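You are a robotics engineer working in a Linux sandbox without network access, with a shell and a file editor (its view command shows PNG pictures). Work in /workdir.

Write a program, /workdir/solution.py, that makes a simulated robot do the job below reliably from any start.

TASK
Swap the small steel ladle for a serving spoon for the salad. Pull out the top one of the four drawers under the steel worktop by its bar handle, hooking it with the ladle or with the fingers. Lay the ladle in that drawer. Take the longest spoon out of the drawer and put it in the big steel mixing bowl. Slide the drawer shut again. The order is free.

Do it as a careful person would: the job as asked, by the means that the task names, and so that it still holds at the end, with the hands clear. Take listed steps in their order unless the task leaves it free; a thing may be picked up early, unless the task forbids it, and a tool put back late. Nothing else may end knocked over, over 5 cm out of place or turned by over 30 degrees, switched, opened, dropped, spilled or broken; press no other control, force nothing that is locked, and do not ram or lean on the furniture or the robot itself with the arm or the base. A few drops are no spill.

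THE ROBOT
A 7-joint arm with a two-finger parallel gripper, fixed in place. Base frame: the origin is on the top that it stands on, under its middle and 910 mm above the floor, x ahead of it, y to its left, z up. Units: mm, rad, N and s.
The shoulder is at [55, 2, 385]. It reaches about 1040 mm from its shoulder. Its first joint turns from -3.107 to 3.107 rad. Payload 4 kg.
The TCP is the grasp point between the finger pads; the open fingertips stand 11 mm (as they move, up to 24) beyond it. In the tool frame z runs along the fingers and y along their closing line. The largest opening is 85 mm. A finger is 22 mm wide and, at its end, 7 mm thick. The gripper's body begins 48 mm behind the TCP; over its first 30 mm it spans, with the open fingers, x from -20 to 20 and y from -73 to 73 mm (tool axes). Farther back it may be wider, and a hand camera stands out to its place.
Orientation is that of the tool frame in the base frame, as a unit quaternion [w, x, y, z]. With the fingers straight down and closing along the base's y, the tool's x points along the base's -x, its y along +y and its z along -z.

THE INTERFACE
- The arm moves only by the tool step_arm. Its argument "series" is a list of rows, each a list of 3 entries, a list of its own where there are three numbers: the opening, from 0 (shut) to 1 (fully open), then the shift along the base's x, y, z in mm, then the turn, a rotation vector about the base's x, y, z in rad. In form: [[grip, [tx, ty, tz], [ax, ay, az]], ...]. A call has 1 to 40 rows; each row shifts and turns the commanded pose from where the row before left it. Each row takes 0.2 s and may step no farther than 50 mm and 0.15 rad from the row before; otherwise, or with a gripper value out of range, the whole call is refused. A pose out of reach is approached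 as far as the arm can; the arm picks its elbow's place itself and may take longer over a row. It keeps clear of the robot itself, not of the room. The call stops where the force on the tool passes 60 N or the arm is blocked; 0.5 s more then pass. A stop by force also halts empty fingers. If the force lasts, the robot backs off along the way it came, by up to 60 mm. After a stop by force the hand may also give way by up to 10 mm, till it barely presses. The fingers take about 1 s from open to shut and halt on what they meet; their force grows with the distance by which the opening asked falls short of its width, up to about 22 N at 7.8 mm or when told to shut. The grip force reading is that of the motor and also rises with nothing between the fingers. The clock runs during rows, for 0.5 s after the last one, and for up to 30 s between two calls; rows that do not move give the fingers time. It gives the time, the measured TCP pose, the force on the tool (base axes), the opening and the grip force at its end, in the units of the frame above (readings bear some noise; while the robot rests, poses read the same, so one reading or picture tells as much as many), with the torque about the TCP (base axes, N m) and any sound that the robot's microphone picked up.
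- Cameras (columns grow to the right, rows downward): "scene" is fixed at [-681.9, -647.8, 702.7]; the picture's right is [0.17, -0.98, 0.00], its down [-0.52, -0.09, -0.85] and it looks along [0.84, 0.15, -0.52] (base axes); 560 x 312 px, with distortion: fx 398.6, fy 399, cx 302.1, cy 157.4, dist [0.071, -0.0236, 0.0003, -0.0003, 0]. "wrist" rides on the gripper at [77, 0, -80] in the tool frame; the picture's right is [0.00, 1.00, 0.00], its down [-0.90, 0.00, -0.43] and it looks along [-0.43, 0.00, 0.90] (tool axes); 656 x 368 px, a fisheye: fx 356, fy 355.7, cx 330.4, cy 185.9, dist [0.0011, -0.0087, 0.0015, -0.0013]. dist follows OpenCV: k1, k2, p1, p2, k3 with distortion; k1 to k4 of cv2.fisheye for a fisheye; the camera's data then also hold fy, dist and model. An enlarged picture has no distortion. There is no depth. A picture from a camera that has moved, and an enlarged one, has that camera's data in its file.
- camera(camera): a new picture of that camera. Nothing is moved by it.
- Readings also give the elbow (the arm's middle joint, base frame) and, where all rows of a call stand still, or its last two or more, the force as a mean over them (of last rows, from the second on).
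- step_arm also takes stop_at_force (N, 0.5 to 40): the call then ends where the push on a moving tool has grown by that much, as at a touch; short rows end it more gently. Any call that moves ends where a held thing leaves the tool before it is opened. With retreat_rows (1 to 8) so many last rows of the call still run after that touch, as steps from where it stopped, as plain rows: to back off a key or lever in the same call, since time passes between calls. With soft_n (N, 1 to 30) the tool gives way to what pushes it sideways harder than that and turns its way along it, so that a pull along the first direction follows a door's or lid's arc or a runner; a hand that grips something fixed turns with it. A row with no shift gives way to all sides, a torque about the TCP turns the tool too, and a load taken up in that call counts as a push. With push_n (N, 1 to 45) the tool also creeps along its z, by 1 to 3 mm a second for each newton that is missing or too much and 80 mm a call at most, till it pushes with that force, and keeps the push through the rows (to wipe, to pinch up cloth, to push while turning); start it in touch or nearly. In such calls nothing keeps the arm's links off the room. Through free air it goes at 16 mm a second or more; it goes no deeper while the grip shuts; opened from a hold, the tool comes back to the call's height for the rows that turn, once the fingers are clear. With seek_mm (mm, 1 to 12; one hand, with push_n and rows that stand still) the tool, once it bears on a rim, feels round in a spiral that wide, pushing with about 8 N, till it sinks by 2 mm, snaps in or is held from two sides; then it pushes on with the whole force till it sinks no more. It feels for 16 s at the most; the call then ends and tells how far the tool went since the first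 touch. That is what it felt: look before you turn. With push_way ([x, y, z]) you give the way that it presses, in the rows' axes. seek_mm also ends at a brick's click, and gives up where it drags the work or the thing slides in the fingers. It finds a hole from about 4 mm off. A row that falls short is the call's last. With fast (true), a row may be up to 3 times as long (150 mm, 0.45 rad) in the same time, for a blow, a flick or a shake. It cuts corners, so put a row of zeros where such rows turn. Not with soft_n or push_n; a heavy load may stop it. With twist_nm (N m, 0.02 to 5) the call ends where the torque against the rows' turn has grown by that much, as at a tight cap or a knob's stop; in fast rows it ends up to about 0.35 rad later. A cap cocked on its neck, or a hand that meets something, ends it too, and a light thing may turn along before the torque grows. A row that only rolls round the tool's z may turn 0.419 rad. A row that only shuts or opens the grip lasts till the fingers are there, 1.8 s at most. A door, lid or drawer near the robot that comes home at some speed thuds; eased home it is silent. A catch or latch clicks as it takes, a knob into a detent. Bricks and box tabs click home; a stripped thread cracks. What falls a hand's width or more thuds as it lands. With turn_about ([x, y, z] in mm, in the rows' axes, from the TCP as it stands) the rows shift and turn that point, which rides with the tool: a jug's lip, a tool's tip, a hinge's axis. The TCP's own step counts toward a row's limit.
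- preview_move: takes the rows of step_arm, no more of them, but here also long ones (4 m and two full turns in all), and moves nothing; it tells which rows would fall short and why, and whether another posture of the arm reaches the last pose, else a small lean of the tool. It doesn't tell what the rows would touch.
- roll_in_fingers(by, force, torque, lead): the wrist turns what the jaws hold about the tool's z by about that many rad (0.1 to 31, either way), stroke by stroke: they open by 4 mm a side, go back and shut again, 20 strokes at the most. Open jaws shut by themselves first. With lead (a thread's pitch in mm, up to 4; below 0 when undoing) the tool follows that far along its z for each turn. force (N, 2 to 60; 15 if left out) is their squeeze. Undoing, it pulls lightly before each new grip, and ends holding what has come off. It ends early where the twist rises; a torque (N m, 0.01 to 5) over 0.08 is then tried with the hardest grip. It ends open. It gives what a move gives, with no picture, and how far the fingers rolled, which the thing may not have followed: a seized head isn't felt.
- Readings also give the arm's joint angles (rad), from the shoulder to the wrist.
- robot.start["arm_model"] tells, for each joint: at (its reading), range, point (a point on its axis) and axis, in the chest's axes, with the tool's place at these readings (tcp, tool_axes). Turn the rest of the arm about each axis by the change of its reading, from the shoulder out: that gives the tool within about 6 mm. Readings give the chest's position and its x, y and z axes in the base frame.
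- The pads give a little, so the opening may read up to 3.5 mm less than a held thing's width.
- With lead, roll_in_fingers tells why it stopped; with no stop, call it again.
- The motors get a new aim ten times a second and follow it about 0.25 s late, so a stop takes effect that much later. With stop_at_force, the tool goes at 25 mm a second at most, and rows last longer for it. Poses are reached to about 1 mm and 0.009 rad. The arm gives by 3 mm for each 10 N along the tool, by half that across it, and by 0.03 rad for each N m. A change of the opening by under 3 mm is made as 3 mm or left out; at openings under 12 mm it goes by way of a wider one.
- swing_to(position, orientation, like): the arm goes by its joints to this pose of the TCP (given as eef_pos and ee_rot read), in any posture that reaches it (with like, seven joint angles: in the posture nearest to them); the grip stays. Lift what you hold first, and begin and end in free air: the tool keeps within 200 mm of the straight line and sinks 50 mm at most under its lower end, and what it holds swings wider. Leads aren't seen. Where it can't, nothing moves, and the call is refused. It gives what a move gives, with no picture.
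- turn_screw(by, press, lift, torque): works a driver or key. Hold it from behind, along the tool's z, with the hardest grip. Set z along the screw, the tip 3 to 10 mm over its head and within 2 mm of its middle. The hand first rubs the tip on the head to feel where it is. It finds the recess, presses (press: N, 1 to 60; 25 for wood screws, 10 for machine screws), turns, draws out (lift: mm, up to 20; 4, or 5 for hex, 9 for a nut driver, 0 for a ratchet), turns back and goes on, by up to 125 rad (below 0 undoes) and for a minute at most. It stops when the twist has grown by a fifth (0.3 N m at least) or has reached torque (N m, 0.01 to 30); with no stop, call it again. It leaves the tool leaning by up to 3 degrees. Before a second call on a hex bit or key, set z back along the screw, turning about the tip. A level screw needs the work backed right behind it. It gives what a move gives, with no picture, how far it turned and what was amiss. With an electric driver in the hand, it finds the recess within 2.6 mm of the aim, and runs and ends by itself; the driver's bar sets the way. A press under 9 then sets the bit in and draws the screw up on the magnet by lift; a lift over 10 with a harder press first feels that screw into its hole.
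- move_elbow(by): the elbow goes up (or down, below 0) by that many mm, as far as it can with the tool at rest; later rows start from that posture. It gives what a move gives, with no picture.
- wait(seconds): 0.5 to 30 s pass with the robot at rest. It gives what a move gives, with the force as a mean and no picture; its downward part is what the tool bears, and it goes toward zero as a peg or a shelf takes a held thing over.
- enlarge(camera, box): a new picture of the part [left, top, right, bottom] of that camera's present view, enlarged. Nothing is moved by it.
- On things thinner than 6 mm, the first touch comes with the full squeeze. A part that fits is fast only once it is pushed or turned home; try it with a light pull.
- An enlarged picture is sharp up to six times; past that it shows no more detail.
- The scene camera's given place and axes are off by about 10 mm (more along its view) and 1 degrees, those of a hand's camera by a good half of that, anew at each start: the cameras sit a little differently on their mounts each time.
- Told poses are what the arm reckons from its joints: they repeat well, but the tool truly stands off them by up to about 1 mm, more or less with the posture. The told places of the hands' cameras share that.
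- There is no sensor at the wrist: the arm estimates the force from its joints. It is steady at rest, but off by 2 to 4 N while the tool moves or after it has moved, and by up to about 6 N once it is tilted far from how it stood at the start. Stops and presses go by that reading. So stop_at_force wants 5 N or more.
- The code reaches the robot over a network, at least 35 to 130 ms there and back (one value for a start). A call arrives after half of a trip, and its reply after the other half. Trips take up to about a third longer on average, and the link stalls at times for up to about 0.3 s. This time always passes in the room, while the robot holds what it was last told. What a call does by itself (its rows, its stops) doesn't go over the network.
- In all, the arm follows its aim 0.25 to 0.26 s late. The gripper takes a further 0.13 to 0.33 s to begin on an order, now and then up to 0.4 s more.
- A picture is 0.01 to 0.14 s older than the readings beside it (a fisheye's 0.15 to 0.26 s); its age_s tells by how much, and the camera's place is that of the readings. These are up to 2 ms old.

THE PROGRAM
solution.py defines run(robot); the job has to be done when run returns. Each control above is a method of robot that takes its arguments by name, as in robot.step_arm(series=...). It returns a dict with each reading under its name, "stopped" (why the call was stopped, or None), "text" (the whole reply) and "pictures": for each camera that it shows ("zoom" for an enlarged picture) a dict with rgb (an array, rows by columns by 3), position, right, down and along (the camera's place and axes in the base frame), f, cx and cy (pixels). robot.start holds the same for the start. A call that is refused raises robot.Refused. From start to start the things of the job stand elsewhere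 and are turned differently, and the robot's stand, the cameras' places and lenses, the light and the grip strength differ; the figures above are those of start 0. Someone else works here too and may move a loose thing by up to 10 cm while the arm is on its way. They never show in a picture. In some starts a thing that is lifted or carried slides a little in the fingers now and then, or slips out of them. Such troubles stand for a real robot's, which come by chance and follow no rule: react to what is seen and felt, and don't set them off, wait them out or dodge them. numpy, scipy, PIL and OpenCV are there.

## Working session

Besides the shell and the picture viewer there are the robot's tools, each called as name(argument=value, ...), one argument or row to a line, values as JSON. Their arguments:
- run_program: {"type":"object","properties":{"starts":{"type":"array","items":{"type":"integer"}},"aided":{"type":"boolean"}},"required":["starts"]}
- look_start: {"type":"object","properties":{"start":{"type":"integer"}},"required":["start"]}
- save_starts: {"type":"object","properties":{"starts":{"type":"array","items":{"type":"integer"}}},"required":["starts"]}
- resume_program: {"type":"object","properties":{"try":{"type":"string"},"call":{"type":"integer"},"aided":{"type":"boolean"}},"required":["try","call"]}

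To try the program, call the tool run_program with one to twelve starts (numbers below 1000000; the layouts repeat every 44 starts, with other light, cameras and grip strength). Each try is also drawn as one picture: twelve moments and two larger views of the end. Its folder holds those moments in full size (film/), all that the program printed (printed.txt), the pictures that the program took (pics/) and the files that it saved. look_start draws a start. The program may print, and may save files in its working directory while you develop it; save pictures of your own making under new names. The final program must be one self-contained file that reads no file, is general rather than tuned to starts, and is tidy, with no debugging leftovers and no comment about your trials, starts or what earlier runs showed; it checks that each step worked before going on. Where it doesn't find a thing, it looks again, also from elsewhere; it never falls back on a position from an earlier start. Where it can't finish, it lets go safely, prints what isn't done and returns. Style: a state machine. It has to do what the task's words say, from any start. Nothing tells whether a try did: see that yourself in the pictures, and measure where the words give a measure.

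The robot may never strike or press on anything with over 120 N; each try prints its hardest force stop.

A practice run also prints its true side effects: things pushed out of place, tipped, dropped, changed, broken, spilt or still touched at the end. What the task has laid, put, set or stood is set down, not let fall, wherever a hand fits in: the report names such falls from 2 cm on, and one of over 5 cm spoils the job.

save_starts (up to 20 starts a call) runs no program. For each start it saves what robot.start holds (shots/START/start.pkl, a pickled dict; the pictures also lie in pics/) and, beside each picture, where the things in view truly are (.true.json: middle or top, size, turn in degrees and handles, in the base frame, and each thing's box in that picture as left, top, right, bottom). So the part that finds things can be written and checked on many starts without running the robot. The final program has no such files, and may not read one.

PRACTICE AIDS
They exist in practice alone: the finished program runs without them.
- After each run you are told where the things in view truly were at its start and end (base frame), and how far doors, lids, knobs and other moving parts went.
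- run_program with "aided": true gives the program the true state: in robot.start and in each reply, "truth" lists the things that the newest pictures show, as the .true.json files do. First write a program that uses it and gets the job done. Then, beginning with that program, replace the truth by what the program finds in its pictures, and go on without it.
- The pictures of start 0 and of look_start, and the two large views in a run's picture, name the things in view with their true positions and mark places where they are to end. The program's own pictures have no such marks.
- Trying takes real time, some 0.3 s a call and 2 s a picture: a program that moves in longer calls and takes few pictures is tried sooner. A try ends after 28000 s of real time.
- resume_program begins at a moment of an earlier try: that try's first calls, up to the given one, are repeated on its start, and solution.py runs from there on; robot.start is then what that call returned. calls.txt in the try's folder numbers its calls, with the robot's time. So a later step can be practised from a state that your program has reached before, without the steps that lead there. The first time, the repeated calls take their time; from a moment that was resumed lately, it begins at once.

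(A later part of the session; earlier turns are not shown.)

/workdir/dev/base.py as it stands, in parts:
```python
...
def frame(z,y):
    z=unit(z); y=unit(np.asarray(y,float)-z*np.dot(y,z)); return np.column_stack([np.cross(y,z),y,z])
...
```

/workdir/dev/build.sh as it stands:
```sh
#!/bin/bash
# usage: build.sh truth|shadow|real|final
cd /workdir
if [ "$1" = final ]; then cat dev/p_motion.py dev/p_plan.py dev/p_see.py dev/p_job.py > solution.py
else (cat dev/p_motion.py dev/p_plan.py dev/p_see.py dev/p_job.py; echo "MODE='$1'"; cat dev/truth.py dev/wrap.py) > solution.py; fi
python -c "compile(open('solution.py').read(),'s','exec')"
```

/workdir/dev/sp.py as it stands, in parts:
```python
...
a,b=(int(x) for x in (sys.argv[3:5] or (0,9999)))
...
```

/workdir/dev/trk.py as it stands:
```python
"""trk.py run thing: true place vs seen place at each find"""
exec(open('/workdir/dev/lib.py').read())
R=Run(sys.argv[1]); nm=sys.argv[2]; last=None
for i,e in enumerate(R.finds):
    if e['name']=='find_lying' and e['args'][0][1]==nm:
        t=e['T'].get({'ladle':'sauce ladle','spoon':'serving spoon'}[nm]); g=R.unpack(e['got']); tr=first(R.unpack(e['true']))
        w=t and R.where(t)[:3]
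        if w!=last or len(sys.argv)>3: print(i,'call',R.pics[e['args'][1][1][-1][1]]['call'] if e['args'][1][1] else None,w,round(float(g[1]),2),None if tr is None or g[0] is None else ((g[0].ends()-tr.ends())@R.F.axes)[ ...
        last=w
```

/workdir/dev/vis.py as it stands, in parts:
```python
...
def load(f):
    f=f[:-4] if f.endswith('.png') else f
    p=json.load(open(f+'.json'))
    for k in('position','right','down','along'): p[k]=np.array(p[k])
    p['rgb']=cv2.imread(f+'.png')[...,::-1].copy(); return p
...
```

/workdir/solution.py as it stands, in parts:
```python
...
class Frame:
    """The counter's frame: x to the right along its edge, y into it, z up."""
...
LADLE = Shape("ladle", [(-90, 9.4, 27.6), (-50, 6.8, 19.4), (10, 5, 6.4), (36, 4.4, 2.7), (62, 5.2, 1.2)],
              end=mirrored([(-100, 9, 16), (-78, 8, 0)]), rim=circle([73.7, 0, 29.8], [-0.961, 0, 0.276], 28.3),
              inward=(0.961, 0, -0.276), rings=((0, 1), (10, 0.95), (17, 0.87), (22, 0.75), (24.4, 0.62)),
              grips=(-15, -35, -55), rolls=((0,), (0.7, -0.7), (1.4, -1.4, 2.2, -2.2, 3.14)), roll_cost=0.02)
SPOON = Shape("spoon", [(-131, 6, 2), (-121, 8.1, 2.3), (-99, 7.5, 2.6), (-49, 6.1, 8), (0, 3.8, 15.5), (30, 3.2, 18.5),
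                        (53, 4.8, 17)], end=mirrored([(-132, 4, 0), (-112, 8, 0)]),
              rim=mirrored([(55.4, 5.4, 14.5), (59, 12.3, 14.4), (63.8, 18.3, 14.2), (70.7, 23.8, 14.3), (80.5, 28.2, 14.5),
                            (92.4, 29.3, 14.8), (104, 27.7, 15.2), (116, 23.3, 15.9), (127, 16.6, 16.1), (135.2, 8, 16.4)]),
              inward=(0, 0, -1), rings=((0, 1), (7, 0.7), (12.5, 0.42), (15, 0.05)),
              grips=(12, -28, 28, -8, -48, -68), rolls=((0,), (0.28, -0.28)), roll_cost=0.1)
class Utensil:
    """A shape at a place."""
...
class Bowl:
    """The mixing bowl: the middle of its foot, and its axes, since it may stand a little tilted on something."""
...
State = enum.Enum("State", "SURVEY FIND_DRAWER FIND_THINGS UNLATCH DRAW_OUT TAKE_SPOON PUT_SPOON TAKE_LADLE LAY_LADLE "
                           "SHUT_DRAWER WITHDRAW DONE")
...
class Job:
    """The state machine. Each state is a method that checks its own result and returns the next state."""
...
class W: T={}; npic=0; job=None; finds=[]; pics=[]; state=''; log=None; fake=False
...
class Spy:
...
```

```bash
cd /workdir; cat dev/wrap.py; cat dev/truth.py; cat dev/edit.py; cat dev/sp.py
```

```text
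# ---- dev wrapper
import json as _json, pickle as _pickle, time as _time, sys as _sys
class W: T={}; npic=0; job=None; finds=[]; pics=[]; state=''; log=None; fake=False
def _truth_frame():
    d=W.T['top drawer']; a=np.array(d['axis']); a=heading(np.round(np.arctan2(a[1],a[0])/np.radians(5))*np.radians(5)); return Frame(np.array(d['handles'][0])-a*d['now'],-a)
def _lying(shape,z):
    t=W.T.get({'spoon':'serving spoon','ladle':'sauce ladle'}[shape.name])
    th=t and true_thing(shape,t)
    return th if th and abs(th.rest()[0][2]-z)<5 else None
class TrueMap:
    def __init__(s,pictures,room):
        s.x0,s.y0=-260,-460; g=np.zeros((250,260),np.uint8); F=room.frame
        cv2.rectangle(g,(3,int((74-room.pulled-s.y0)/2)),(257,int((18-s.y0)/2)),1,-1)
        for t in W.T.values():
            if 'size' in t and 'centre' in t and -160<t['centre'][2]<-100:
                a=heading(np.radians(t['yaw'])); b=np.cross(UP,a); c=np.array(t['centre'])
                P=F.local([c+a*i*t['size'][0]/2+b*j*t['size'][1]/2 for i,j in((1,1),(1,-1),(-1,-1),(-1,1))])[:,:2]
                cv2.fillPoly(g,[np.round((P-[s.x0,s.y0])/2).astype(np.int32)],0)
        s.d=cv2.distanceTransform(g,cv2.DIST_L2,5)*2
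    def gap(s,P):
        i=np.clip(np.round((P-[s.x0,s.y0])/2).astype(int),0,[259,249]); return s.d[i[...,1],i[...,0]]
def _edge(pictures):
    F=_truth_frame(); return Frame(F.at(F.local([0,0,0])[0],0,0),F.y)
def _inbowl(pictures,room):
    t=W.T.get('serving spoon')
    if t is None or t['centre'][2]<20 or np.hypot(*(np.array(t['centre'])-room.bowl.top)[:2])>125: return None
    way=heading(np.radians(t['yaw'])); lean=np.radians(t['tilt']); A=axes_from(UP*np.cos(lean)+way*np.sin(lean),way)
    return Utensil(SPOON,np.array(t['centre'])-10*A[:,2],A)
def _q(t): return t,float(t is not None)
TRUE=dict(find_edge=_edge,
  find_drawers=lambda picture,frame: frame.local(_truth_frame().at(0,0,-113))[0],
  fit_edge=lambda pictures,frame: _truth_frame(),
  find_pull=lambda pictures,frame: W.job.room.pulled if W.fake else W.T['top drawer']['now'],
  find_bowl=lambda pictures,room,near=False: Bowl(W.T['steel mixing bowl']['centre']),
  find_lying=lambda shape,pictures,room,z,expected=None: _q(expected if W.fake and expected else _lying(shape,z)),
  find_in_bowl=lambda pictures,room: room.spoon_in_bowl if W.fake else _inbowl(pictures,room),
  bowl_shows=lambda picture,room: bool(np.linalg.norm(np.array(W.T['steel mixing bowl']['centre'][:2])-(room.bowl.top+room.bowl.foot)[:2]/2)<10),
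  FloorMap=TrueMap)
def _differ(a,b):
    if a is None or b is None: return 0. if a is b else 999.
    if isinstance(a,tuple): return _differ(a[0] if a[1]>(LIKELY if b[0] else SURE) else None,b[0])
    if isinstance(a,Frame): return max(abs(np.dot(a.at(x,0,0)-b.origin,b.y)) for x in(-700,0,700))
    if isinstance(a,Utensil): return float(np.linalg.norm(np.subtract(a.ends(),b.ends()),axis=1).max())
    if hasattr(a,'gap'): return 0.
    if isinstance(a,Bowl): return float(np.linalg.norm((a.top+a.foot-b.top-b.foot)[:2])/2)
    if isinstance(b,bool): return float(bool(a)!=b)
    return float(np.linalg.norm(np.subtract(a,b)))
def _pack(x):
    if isinstance(x,Picture): return ('pic',x.data['index'])
    if isinstance(x,(list,tuple)): return ('list',[_pack(y) for y in x])
    if isinstance(x,Room): return ('room',{k:_pack(v) for k,v in vars(x).items() if k!='arm'})
    if isinstance(x,Frame): return ('frame',x.origin,x.y)
    if isinstance(x,Bowl): return ('bowl',x.foot,Rotation.from_matrix(x.axes).as_rotvec()[:2])
    if isinstance(x,Shape): return ('shape',x.name)
    if isinstance(x,Utensil): return ('thing',x.shape.name,x.origin,x.axes)
    if hasattr(x,'gap'): return ('val',None)
    return ('val',x)
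LIMIT=dict(find_edge=12,find_drawers=6,fit_edge=5,find_pull=6,find_bowl=6,find_lying=10,find_in_bowl=30,FloorMap=1,bowl_shows=.5)
def _wrap(name):
    real=globals().get(name)
    def f(*a,**k):
        e=dict(name=name,state=W.state,args=[_pack(x) for x in a],kw=k,mount=None if W.fake else W.job.mount.copy())
        got=true=None; t0=_time.time()
        if MODE!='truth': got=real(*a,**k); e['got']=_pack(got)
        e['time']=_time.time()-t0; e['notes']=list(NOTES); NOTES.clear()
        if W.T:
            true=TRUE[name](*a,**k); e['true']=_pack(true); e['T']=dict(W.T)
        W.finds.append(e)
        if MODE=='truth': return true
        if W.T:
            d=_differ(got,true)
            if d>LIMIT[name]:
                print('?',W.state,name,len(W.finds)-1,'none' if got is None else round(d),np.round(e['notes'][-1],2) if e['notes'] else '')
        return got
    globals()[name]=f
for _n in TRUE: _wrap(_n)
class Spy:
    def __init__(s,robot):
        s._r=robot; s.start=robot.start; s.Refused=robot.Refused; s._f=open('spy.txt','w'); s._n=0
        W.T={t['name']:t for t in robot.start.get('truth',[])}
    def __getattr__(s,name):
        fn=getattr(s._r,name)
        def call(**kw):
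            s._n+=1
            a={k:v for k,v in kw.items() if k!='series'}
            if 'series' in kw: a['n']=len(kw['series']); a['d']=np.round(np.sum([r[1] for r in kw['series']],0)).tolist(); a['g']=round(kw['series'][-1][0],2)
            a={k:(np.round(v,2).tolist() if isinstance(v,list) else v) for k,v in a.items()}
            try: o=fn(**kw)
            except Exception as e:
                s._f.write(f'{s._n} {W.state} {name} {a} REFUSED {e}\n'); s._f.flush(); raise
            W.T.update({t['name']:t for t in o.get('truth',[])})
            for d in (o.get('pictures') or {}).values():
                d['index']=len(W.pics); W.pics.append(dict(state=W.state,opening=W.job.arm.opening,call=s._n,held=_pack(W.job.arm.held),T=dict(W.T),caller=[_sys._getframe(i).f_code.co_name for i in range(2,5)]))
            extra=[l for l in o['text'].split('\n') if l.split(':')[0] not in('clock','eef_pos','ee_rot','ft_force','ft_torque','opening','finger_force','joint angles','elbow','chest position','chest axes',"joints allow a turn about the tool's z of")]
            if 'eef_pos' in o: s._f.write(f"{s._n} {W.state} {name} {a} -> t{o['clock']} {o['eef_pos']} F{o['ft_force']} o{o['opening']} q{np.round(o['joint angles'],2).tolist()} {extra}\n")
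            else: s._f.write(f'{s._n} {W.state} {name} {a} pic {len(W.pics)-1}\n')
            s._f.flush(); return o
        return call
def _tag(name):
    m=getattr(Job,name)
    def f(self):
        W.state=name; return m(self)
    setattr(Job,name,f)
for _s in State:
    if _s is not State.DONE: _tag(_s.name.lower())
def run(robot):
    try:
        W.job=Job(Spy(robot)); W.job.run()
    except Exception as e:
        import traceback; print('CRASH',repr(e),[f'{f.name}:{f.lineno}' for f in traceback.extract_tb(e.__traceback__)][-5:])
    _pickle.dump(dict(finds=W.finds,pics=W.pics),open('finds.pkl','wb'))

def true_thing(shape,t):
    """best guess of the 6-dof pose from a truth entry"""
    yaw,tilt=np.radians(t['yaw']),np.radians(t['tilt']); c=np.array([0,0,29.7 if shape is LADLE else 10.7]); opts=[]
    ground=FLOOR if t['centre'][2]<-80 else 0.
    for s in(1,-1):
        th=Utensil.lying(shape,np.array([0,0,ground]),yaw,s*tilt); th.origin=th.origin+(np.array(t['centre'])-th.at(c))*[1,1,0]
        h=t.get('handles'); opts.append((np.linalg.norm((th.at([-38,0,19])-h[0])[:2]) if h and shape is LADLE else 0,th))
    th=min(opts,key=lambda o:o[0])[1]
    return th if abs(th.at(c)[2]-t['centre'][2])<12 else None
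import re
def sub(path,old,new,count=1):
    s=open(path).read(); assert s.count(old)>=1,(path,old[:60]); open(path,'w').write(s.replace(old,new) if count==0 else s.replace(old,new,count))
def repl_def(path,name,new,indent=''):
    """replace a top-level def/class (or a method with indent) by new text"""
    s=open(path).read()
    m=re.search(rf'^({indent}@[^\n]*\n)*{indent}(def|class) {name}\b.*?(?=^\n{{{2 if not indent else 1},}}{indent}\S|^\n\n\S|\Z)',s,re.S|re.M); assert m,name
    new=new.strip('\n')+'\n' if new.strip() else ''
    rest=s[m.end():]
    if not new: rest=rest.lstrip('\n')
    open(path,'w').write(s[:m.start()]+new+rest)
S,P,J,M=(f'/workdir/dev/p_{n}.py' for n in('see','plan','job','motion'))
"""sp.py run state [from to]: compact call log"""
import sys,re,glob
d=sorted(glob.glob(f'/workdir/runs/*{sys.argv[1]}'))[-1]; L=[l for l in open(d+'/spy.txt') if sys.argv[2] in l.split()[1]]
a,b=(int(x) for x in (sys.argv[3:5] or (0,9999)))
for l in L:
    if not a<=int(l.split()[0])<=b or ' wait ' in l: continue
    l=re.sub(r"'mean force: \[[^\]]*\]',? ?",'',l); l=l.replace('step_arm ','').replace("'",'').replace('.0,',',').replace('.0]',']').replace(', ',',').replace(': ','=').replace('stop_at_force','saf')
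    l=re.sub(r'the force on the tool changed.*got','touch',l); l=re.sub(r'\{camera=wrist.*\} ','',l)
    if len(sys.argv)<6: l=re.sub(r' q\[[^\]]*\]','',l)
    p=l.split(' ',2); print(p[0],p[2].strip()[:230].replace(' []',''))
```

```bash
cd /workdir; cat runs/027_start312/printed.txt; ls runs/027_start312; awk '{print $1,$2,$3}' runs/027_start312/spy.txt | awk '$2!=p{print; p=$2}'; python dev/sp.py 027_start312 take_ladle 0 175 | cut -c1-200; python - <<'E'
import pickle,numpy as np
d=pickle.load(open('/workdir/runs/027_start312/finds.pkl','rb'))
for i,e in enumerate(d['finds']):
    if e['state']=='take_ladle':
        print(i,e['name'],e['mount'],[a for a in e['args'] if a[0]=='room']); break
E
```

```text
TAKE_LADLE: the ladle is not between the fingers
TAKE_LADLE: the ladle is out of reach
TAKE_LADLE: the ladle is out of reach
TAKE_LADLE: the ladle is out of reach
TAKE_LADLE: the ladle is out of reach
Not done: the ladle is not in the drawer.
calls.txt
film
film.png
finds.pkl
pics
printed.txt
solution.py
spy.txt
1 survey swing_to
19 find_drawer swing_to
23 find_things swing_to
42 unlatch swing_to
60 draw_out step_arm
73 take_spoon swing_to
97 put_spoon step_arm
113 take_ladle swing_to
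182 shut_drawer swing_to
198 withdraw swing_to
113 swing_to {position=[207.15,-631.1,209.88],orientation=[-0.06,0.91,0.39,0.14],like=[-1.46,1.2,0,0.47,-0.24,1.68,2.27]} -> t264.1 [206.6,-631,208.7] F[0.6,-1,2.1] o85.1
115 enlarge pic 22
116 swing_to {position=[279.41,-679.12,200.28],orientation=[-0,1,-0,0.1],like=[-1.34,1.17,-0,0.55,-0.19,1.39,1.37]} -> t268.9 [279.2,-679,200.2] F[-0.4,-2.2,0.9] o85.1
117 swing_to {position=[362.06,-716.78,209.88],orientation=[0.06,0.91,-0.39,0.14],like=[-1.22,1.13,0,0.63,-0.14,1.09,0.47]} -> t272.3 [362.2,-716.9,209.9] F[-0.6,-0.8,-0.3] o85.1
119 enlarge pic 23
120 swing_to {position=[578.75,-592.96,245.35],orientation=[0.1,0.88,-0.4,0.23],like=[-0.85,0.95,0,0.99,0,0.69,-0]} -> t277.6 [578,-593.8,245.4] F[-1.3,-0.9,1] o85.1
122 enlarge pic 24
123 swing_to {position=[594.38,-591.63,181.51],orientation=[0.06,0.91,-0.3,0.29],like=[-0.92,1.04,0,1.06,-0.46,0.53,0.62]} -> t286.4 [594.3,-591.7,181.8] F[-0.2,-0.4,0.5] o85.1
124 swing_to {position=[570.55,-622.72,125.02],orientation=[0.09,0.9,-0.25,0.33],like=[-0.99,1.13,0,1.14,-0.92,0.36,1.23]} -> t289.0 [570.9,-622.2,124.9] F[-1,-0.6,2] o85.1
125 {n=1,d=[0,0,0],g=0.42} -> t290.8 [570.9,-622.4,125.4] F[-0.2,-1.3,0.6] o36.3
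126 {n=5,d=[38,-24,-54],g=0.42} -> t292.3 [608.9,-646.1,70.6] F[-1.1,-1.9,-0.7] o36.3
127 {saf=8,n=14,d=[33,-20,-45],g=0.42} -> t295.7 [642,-666.2,25.3] F[0,-2,1.2] o36.3
128 {n=1,d=[0,0,0],g=0.0} -> t297.2 [642.2,-666.4,26.1] F[-2,-1.8,3.2] o0.0
129 {n=7,d=[-0,0,34],g=0.0} -> t299.2 [641.8,-666.5,60.3] F[-0.2,-2.2,-0.1] o0.0
130 {n=6,d=[-49,30,69],g=0.0} -> t301.0 [592.6,-636.8,129.3] F[0.4,-1,1.4] o0.0
131 {n=1,d=[0,0,0],g=1.0} -> t303.0 [592.7,-636.8,129.1] F[0.3,-0.9,1.4] o85.1
132 swing_to {position=[199.76,-569.4,209.88],orientation=[0.04,0.95,-0.28,0.15],like=[-1.46,0.72,0,1.54,-0.37,0.72,1.14]} -> t305.6 [199.7,-569.1,210.5] F[-1.1,-2.5,0.1] o85.1
134 enlarge pic 25
135 swing_to {position=[278.83,-660.91,211.44],orientation=[0.05,0.93,-0.33,0.15],like=[-1.34,0.92,0,1.08,-0.26,0.91,0.8]} -> t309.0 [279.1,-661.3,211.5] F[-0.8,-1.4,0.7] o85.1
136 swing_to {position=[362.06,-716.78,209.88],orientation=[0.06,0.91,-0.39,0.14],like=[-1.22,1.13,0,0.63,-0.14,1.09,0.47]} -> t310.9 [362.4,-716.6,210.6] F[0.6,0.6,0.5] o85.1
138 enlarge pic 26
139 swing_to {position=[558.43,-613.18,244.38],orientation=[0.06,0.89,-0.37,0.25],like=[-0.95,0.97,0,0.95,-0.24,0.74,0.3]} -> t316.1 [558.3,-613.4,244.6] F[-1.4,0.2,0.4] o85.1
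141 enlarge pic 27
142 {n=5,d=[84,20,-1],g=1.0} -> t334.0 [642.5,-593.8,243.3] F[-0.5,0.2,0.8] o85.1
144 enlarge pic 28
145 {n=1,d=[0,0,0],g=1.0} -> t338.1 [642.5,-593.8,243.3] F[-0.5,0.2,0.8] o85.1
146 swing_to {position=[408.79,-633.42,223.96],orientation=[0.06,0.93,-0.3,0.19],like=[-1.16,0.91,-0.01,1.11,-0.28,0.79,0.7]} -> t340.4 [409.1,-633.4,224.1] F[-0.1,-0.4,-0.5] o85.1
147 swing_to {position=[199.76,-569.4,209.88],orientation=[0.04,0.95,-0.28,0.15],like=[-1.46,0.72,0,1.54,-0.37,0.72,1.14]} -> t342.5 [199.4,-569.5,209.7] F[0.3,-1,0.2] o85.1
149 enlarge pic 29
150 swing_to {position=[278.34,-661.92,211.26],orientation=[0.05,0.93,-0.33,0.15],like=[-1.35,0.92,-0.01,1.08,-0.25,0.9,0.8]} -> t345.8 [278.5,-662,211.3] F[-1.3,-0.3,1.5] o85.1
151 swing_to {position=[362.06,-716.78,209.88],orientation=[0.06,0.91,-0.39,0.14],like=[-1.22,1.13,0,0.63,-0.14,1.09,0.47]} -> t347.7 [362.9,-717,210.2] F[-1.2,-0.5,1.6] o85.1
153 enlarge pic 30
154 {n=10,d=[260,108,28],g=1.0} -> t353.0 [622.4,-608.4,238.6] F[-0.6,-1.3,-1.3] o85.1
156 enlarge pic 31
157 {n=1,d=[0,0,0],g=1.0} -> t357.4 [622.2,-608.5,238.8] F[-0.6,-1.3,-1.3] o85.1
158 swing_to {position=[406.36,-634.03,221.66],orientation=[0.04,0.93,-0.28,0.21],like=[-1.22,0.92,-0.06,1.11,-0.31,0.8,0.78]} -> t359.4 [406.2,-633.9,221.7] F[1,-0.1,0.4] o85.1
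159 swing_to {position=[199.76,-569.4,209.88],orientation=[0.04,0.95,-0.28,0.15],like=[-1.46,0.72,0,1.54,-0.37,0.72,1.14]} -> t361.2 [199.7,-570,210.3] F[0.4,0.1,1.1] o85.1
161 enlarge pic 32
162 swing_to {position=[278.17,-661.84,211.27],orientation=[0.05,0.93,-0.33,0.15],like=[-1.34,0.92,-0,1.08,-0.26,0.9,0.8]} -> t364.6 [278.5,-661.9,211.4] F[-1.7,-0.5,1.4] o85.1
163 swing_to {position=[362.06,-716.78,209.88],orientation=[0.06,0.91,-0.39,0.14],like=[-1.22,1.13,0,0.63,-0.14,1.09,0.47]} -> t366.5 [362.4,-717,209.5] F[0.7,-0.2,-0.4] o85.1
165 enlarge pic 33
166 swing_to {position=[651.9,-583.69,245.92],orientation=[0.08,0.95,-0.19,0.24],like=[-0.83,1.11,0,0.63,-0.18,0.92,0.51]} -> t370.9 [652.6,-582.6,245.2] F[0.1,0.1,-0.3] o85.1
168 enlarge pic 34
169 {n=1,d=[0,0,0],g=1.0} -> t375.3 [652.3,-583.9,246.4] F[-1.2,0.5,0.9] o85.1
170 swing_to {position=[414.49,-631.83,226.08],orientation=[0.07,0.95,-0.23,0.18],like=[-1.14,0.91,-0,1.08,-0.27,0.82,0.82]} -> t377.3 [414.4,-631.5,226.1] F[0.4,-1.8,0.4] o85.1
171 swing_to {position=[199.76,-569.4,209.88],orientation=[0.04,0.95,-0.28,0.15],like=[-1.46,0.72,0,1.54,-0.37,0.72,1.14]} -> t379.2 [200,-569.2,210.7] F[-1.1,-0.2,1.4] o85.1
173 enlarge pic 35
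174 swing_to {position=[278.72,-661.54,211.09],orientation=[0.05,0.93,-0.33,0.15],like=[-1.34,0.92,-0.01,1.09,-0.25,0.9,0.8]} -> t382.6 [278.8,-661.8,210.4] F[0,-0.5,0.4] o85.1
175 swing_to {position=[362.06,-716.78,209.88],orientation=[0.06,0.91,-0.39,0.14],like=[-1.22,1.13,0,0.63,-0.14,1.09,0.47]} -> t384.7 [362.6,-716.7,209.8] F[-0.4,-0.1,0.5] o85.1
20 FloorMap [-2.57209306e+00  5.30661240e-01 -7.13408482e+00  1.50195312e-03
  1.73828125e-03 -6.50000000e-03] [('room', {'frame': ('frame', array([ 411.91217945, -579.84140608,    0.        ]), array([0.70756261, 0.70665065, 0.        ])), 'pulled': ('val', np.float64(357.5910239605396)), 'bowl': ('bowl', array([ 430.33139962, -375.63382889,    0.67563699]), array([0.00910544, 0.01422654])), 'ladle': ('thing', 'ladle', array([ 6.39006364e+02, -6.64211663e+02, -6.02024909e-01]), array([[-0.85603635, -0.51687345, -0.00660293],
       [ 0.51687148, -0.85606035,  0.00213329],
       [-0.00675515, -0.0015867 ,  0.99997592]])), 'spoon_in_bowl': ('thing', 'spoon', array([ 475.32253067, -336.30299959,   72.96288519]), array([[-0.60457248,  0.71483921, -0.35142143],
       [-0.50855882, -0.68595395, -0.52041821],
       [-0.61307426, -0.13591206,  0.77824666]]))})]
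```

```bash
cd /workdir; ls shots | head -50 | tr '\n' ' '; sed -n 129,133p runs/027_start312/calls.txt | cut -c1-200; python - <<'E'
import pickle,glob,numpy as np
f=sorted(glob.glob('/workdir/shots/*/start.pkl'))[0]
s=pickle.load(open(f,'rb')); print(s.keys()); print(s['arm_model'], s['chest position'])
E
```

```text
0 1 10 11 12 13 132 133 134 135 14 15 16 17 18 19 2 20 21 22 23 24 25 26 27 28 29 3 30 31 32 33 34 35 36 37 38 39 4 40 41 42 43 44 45 46 47 5 6 7 129 299.2 s step_arm
130 301.0 s step_arm
131 303.0 s step_arm
132 305.6 s swing_to
133 306.7 s wait
dict_keys(['stopped', 'text', 'clock', 'eef_pos', 'ee_rot', 'ft_force', 'ft_torque', 'opening', 'finger_force', 'joint angles', 'elbow', 'chest position', 'chest axes', 'pictures', 'arm_model'])
{'at': [-1.8607, 0.42865, 0.06213, 1.44251, -0.02723, 1.27077, -1.21632], 'range': [[-3.05433, 3.05433], [-2.19911, 2.19911], [-3.05433, 3.05433], [0.03491, 2.53073], [-3.05433, 3.05433], [-2.04204, 2.04204], [-3.05433, 3.05433]], 'point': [[60.0, 0.0, -128.3], [54.8, 1.5, 0.0], [23.7, -80.4, 191.4], [4.7, -166.4, 382.6], [-58.4, -355.4, 320.9], [-93.3, -450.3, 289.6], [-93.1, -450.5, 122.2]], 'axis': [[0.0, 0.0, 1.0], [0.9583, -0.2858, 0.0], [0.1188, 0.3984, -0.9095], [0.9403, -0.3394, -0.0258], [0.3315, 0.8961, 0.2951], [0.9379, -0.347, 0.0002], [0.0, 0.0005, 1.0]], 'slides': [False, False, False, False, False, False, False], 'tcp': [-93.1, -450.5, -19.9], 'tool_axes': [[-1.0, -0.0002, 0.0], [-0.0002, 1.0, -0.0005], [0.0, -0.0005, -1.0]]} [-0.1, 0.1, 384.8]
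```

```bash
cd /workdir; cat > dev/resume_fetch.py <<'E'

# ---- dev: resume at TAKE_LADLE
def run(robot):
    s=_pickle.load(open('/workdir/shots/4/start.pkl','rb')) if False else None
    robot.start.setdefault('arm_model',{'range': [[-3.05433, 3.05433], [-2.19911, 2.19911], [-3.05433, 3.05433], [0.03491, 2.53073], [-3.05433, 3.05433], [-2.04204, 2.04204], [-3.05433, 3.05433]], 'point': [[60.0, 0.0, -128.3], [54.8, 1.5, 0.0], [23.7, -80.4, 191.4], [4.7, -166.4, 382.6], [-58.4, -355.4, 320.9], [-93.3, -450.3, 289.6], [-93.1, -450.5, 122.2]],'tcp': [-93.1, -450.5, -19.9]})
    if 'wrist' not in (robot.start.get('pictures') or {}): robot.start['pictures']={'wrist':{'rgb':np.zeros((368,656,3))}}
    j=W.job=Job(Spy(robot)); r=j.room
    j.mount=np.array([-2.57209306e+00,5.30661240e-01,-7.13408482e+00,1.50195312e-03,1.73828125e-03,-6.5e-03])
    r.frame=Frame([411.912,-579.841],[0.70756261,0.70665065,0]); r.pulled=357.59
    r.bowl=Bowl([430.33,-375.63],(0.0091,0.0142))
    r.ladle=Utensil(LADLE,[639.,-664.2,-.6],np.array([[-0.85603635,-0.51687345,-0.00660293],[0.51687148,-0.85606035,0.00213329],[-0.00675515,-0.0015867,0.99997592]]))
    r.spoon_in_bowl=Utensil(SPOON,[475.32,-336.30,72.96],np.array([[-0.60457248,0.71483921,-0.35142143],[-0.50855882,-0.68595395,-0.52041821],[-0.61307426,-0.13591206,0.77824666]]))
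    j.side=np.sign(np.dot(r.frame.origin,r.frame.x)); j.drawer_shut=False
    j.survey=lambda: State.TAKE_LADLE
    try: j.run()
    except Exception as e:
        import traceback; print('CRASH',repr(e),[f'{f.name}:{f.lineno}' for f in traceback.extract_tb(e.__traceback__)][-5:])
    _pickle.dump(dict(finds=W.finds,pics=W.pics),open('finds.pkl','wb'))
E
dev/build.sh shadow; cat dev/resume_fetch.py >> solution.py; python -c "compile(open('solution.py').read(),'s','exec')"
```

```text
(no output)
```

resume_program(
  try="027_start312",
  call=131,
  aided=true,
)

```text
start 312: the program ran to its end; ended at 426 s after 64 calls; force stops 0; side effects: none; picture: runs/029_start312/film.png
truly, at the start (base frame, mm): top drawer middle [585.0, -405.0, -131.0], slid to 0.0 (shut 0.0, open 475.0); sauce ladle middle [639.0, -664.0, 30.0], turned 148.0 degrees; steel mixing bowl middle [431.0, -375.0, 63.0], turned -45.0 degrees
truly, at the end (base frame, mm): top drawer middle [585.0, -405.0, -131.0], slid to -0.0 (shut 0.0, open 475.0); serving spoon middle [474.0, -340.0, 83.0], turned -141.0 degrees; steel mixing bowl middle [431.0, -375.0, 63.0], turned -45.0 degrees; toaster oven temperature dial middle [632.0, -176.0, 192.0], turned to 0.0 degrees (shut 0.0, open 270.0); toaster oven timer dial middle [632.0, -176.0, 94.0], turned to 0.0 degrees (shut 0.0, open 270.0); toaster oven door middle [487.0, -10.0, 143.0], turned to -0.0 degrees (shut 0.0, open 88.0)
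truly, parts that move: top drawer slides from 0 (shut) to 475 (open) mm: 0 at the start, 0 to 358.1 on the way, -0 at the end; toaster oven temperature dial turns from 0 (shut) to 270 (open) degrees: 0 at the start, 0 to 0 on the way, 0 at the end; toaster oven door turns from 0 (shut) to 88 (open) degrees: -0 at the start, -0 to -0 on the way, -0 at the end; toaster oven timer dial turns from 0 (shut) to 270 (open) degrees: 0 at the start, 0 to 0 on the way, 0 at the end; second drawer slides from 0 (shut) to 475 (open) mm: 0 at the start, 0 to 0 on the way, 0 at the end; third drawer slides from 0 (shut) to 475 (open) mm: 0 at the start, 0 to 0 on the way, 0 at the end
Done.
```

```bash
cd /workdir; python dev/sp.py 029_start312 take_ladle | cut -c1-170; python dev/trk.py 029_start312 ladle all | head -30
```

```text
1 swing_to {position=[199.76,-569.4,209.88],orientation=[0.04,0.95,-0.28,0.15],like=[-1.46,0.72,0,1.54,-0.37,0.72,1.14]} -> t305.6 [200.1,-569.4,210] F[-0.6,-1.4,1] o85.1
3 enlarge pic 0
4 swing_to {position=[278.24,-661.79,211.95],orientation=[0.05,0.93,-0.33,0.15],like=[-1.34,0.92,-0,1.09,-0.26,0.9,0.8]} -> t309.0 [279.3,-662.3,211.9] F[-0.9,-1.5,0.6] o
5 swing_to {position=[362.06,-716.78,209.88],orientation=[0.06,0.91,-0.39,0.14],like=[-1.22,1.13,0,0.63,-0.14,1.09,0.47]} -> t311.1 [362.5,-716.6,209.7] F[1,0.5,0.4] o85.
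7 enlarge pic 1
8 swing_to {position=[580.95,-594.38,245.35],orientation=[0.1,0.88,-0.4,0.23],like=[-0.85,0.96,0,0.97,-0,0.7,0]} -> t315.3 [580.9,-594.4,245.7] F[-0.9,-1.1,1.5] o85.1
10 enlarge pic 2
11 {n=5,d=[83,22,-0],g=1.0} -> t320.7 [664.1,-572.3,246] F[0.1,-0.8,-0.1] o85.1
13 enlarge pic 3
14 {n=1,d=[0,0,0],g=1.0} -> t324.3 [664.1,-572.2,245.9] F[0,-0.8,-0.1] o85.1
15 swing_to {position=[665.65,-576.64,130.52],orientation=[0.07,0.91,-0.37,0.17],like=[-0.76,1.4,0,0.28,-0,1.1,0]} -> t326.2 [666.2,-576.8,131.2] F[1.5,-2.2,1] o85.1
16 {n=4,d=[-1,0,-41],g=1.0} -> t327.6 [665.6,-576.2,90] F[0.6,0.5,0.9] o85.1
17 {saf=6,n=12,d=[0,-0,-49],g=1.0} -> t330.5 [665.4,-576,41.6] F[-0.3,-0.5,0.1] o85.1
18 {n=1,d=[0,0,0],g=0.0} -> t332.6 [664.6,-576.6,41.5] F[0,-0.6,1.5] o54.0
19 {saf=12,n=20,d=[-51,48,0],g=0.0} -> t337.2 [614.4,-527.7,41.4] F[-1.3,-0.9,-0.3] o54.0
20 {n=1,d=[0,0,0],g=1.0} -> t339.0 [614.3,-527.7,41.4] F[-0.4,-0.8,0] o85.1
21 {n=3,d=[0,0,23],g=1.0} -> t340.1 [614.9,-527.9,64.2] F[0.2,-0.4,-0.3] o85.1
22 {n=5,d=[0,0,63],g=1.0} -> t341.7 [614.9,-527.9,127.1] F[0,-0.6,0.4] o85.1
23 {n=1,d=[0,0,0],g=1.0} -> t342.5 [614.8,-527.8,126.9] F[-0.1,-0.6,0.4] o85.1
24 {n=6,d=[49,-44,118],g=1.0} -> t344.3 [663,-571.8,245.6] F[0.9,0.5,0.5] o85.1
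26 enlarge pic 4
27 swing_to {position=[612.09,-523.93,245.35],orientation=[0.09,0.9,-0.36,0.24],like=[-0.76,0.89,0,1.13,-0,0.61,0]} -> t352.2 [612.5,-523.9,245.9] F[-1.1,-1.4,0.5] o85.1
29 enlarge pic 5
30 {n=5,d=[19,-34,-104],g=1.0} -> t357.5 [631,-558.4,140.8] F[1.7,0,-0.3] o85.1
31 {n=1,d=[0,0,0],g=0.42} -> t359.2 [631,-558.4,141.1] F[1.7,-0.1,-0.3] o35.9
32 {n=5,d=[25,-22,-62],g=0.42} -> t360.8 [656,-580,79.2] F[-1.7,-1,0.1] o35.9
33 {saf=8,n=14,d=[21,-19,-53],g=0.42} -> t364.2 [678.1,-599.5,26.6] F[-1.5,-0.7,0] o35.9
34 {n=1,d=[0,0,0],g=0.0} -> t365.8 [678.8,-599.7,28.3] F[0.3,0,3.6] o3.7
35 {n=7,d=[-2,0,33],g=0.0} -> t367.7 [675.9,-599.6,59.7] F[0.1,-1.4,-0.8] o3.7
36 {n=5,d=[1,0,50],g=0.0} -> t369.3 [677.4,-599.6,110] F[0.2,0.4,-1] o3.7
1 call 10 ([262, 186, 26], -177, 35) 0.54 [[2.0, -4.0], [2.0, 2.0]]
2 call 13 ([262, 186, 26], -177, 35) 0.56 [[2.0, -4.0], [2.0, 1.0]]
3 call 26 ([192, 182, 26], -176, 35) 0.58 [[1.0, -2.0], [1.0, 2.0]]
4 call 29 ([192, 182, 26], -176, 35) 0.56 [[2.0, -3.0], [1.0, 1.0]]
5 call 45 ([45, -197, -130], 168, 89) 0.54 [[3.0, -0.0], [3.0, -0.0]]
```

View /workdir/runs/029_start312/film.png

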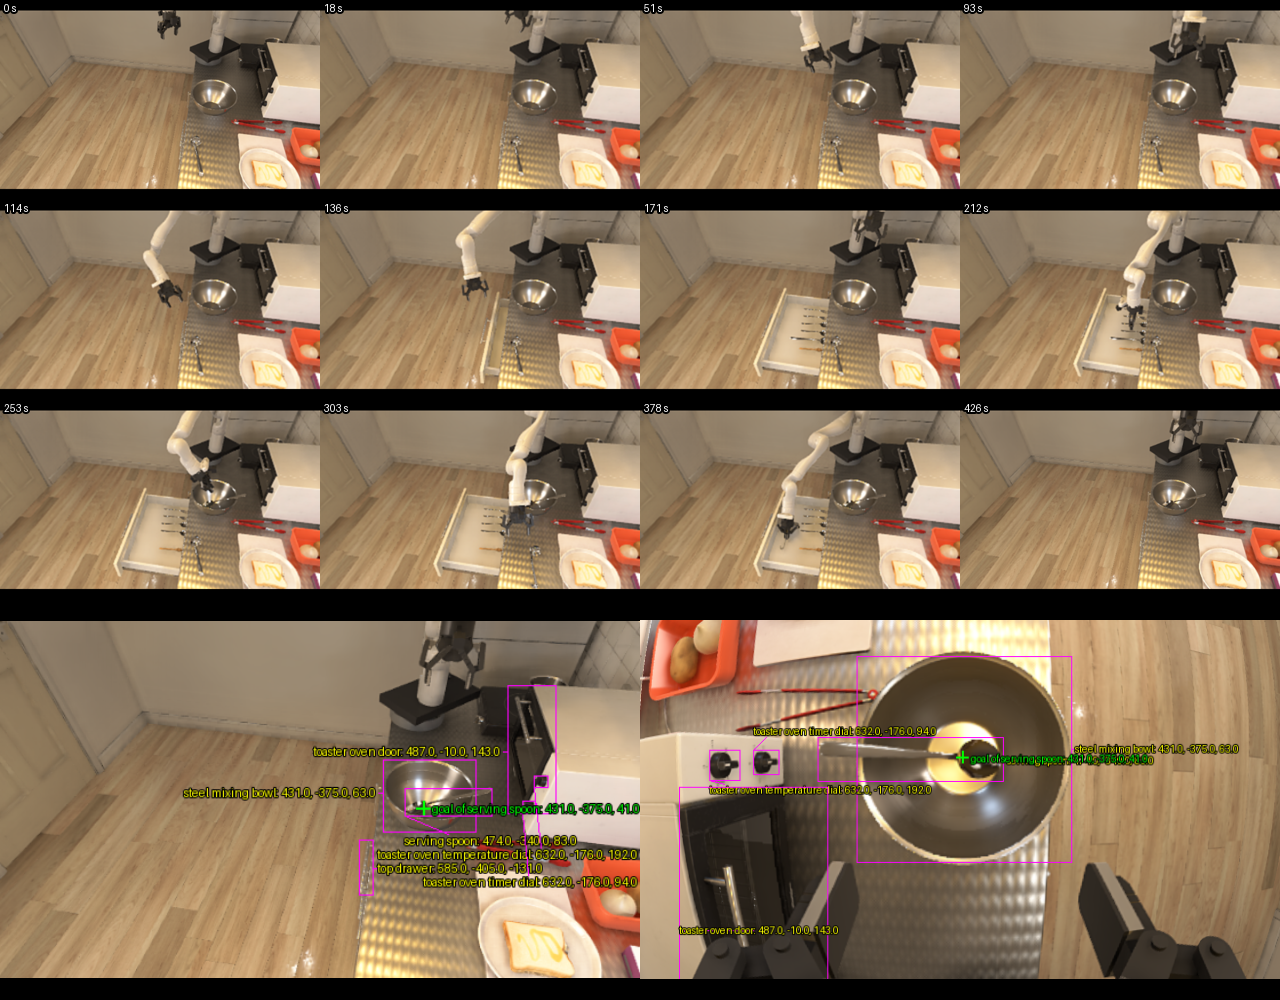

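```bash
cd /workdir; dev/build.sh shadow
```

```text
(no output)
```

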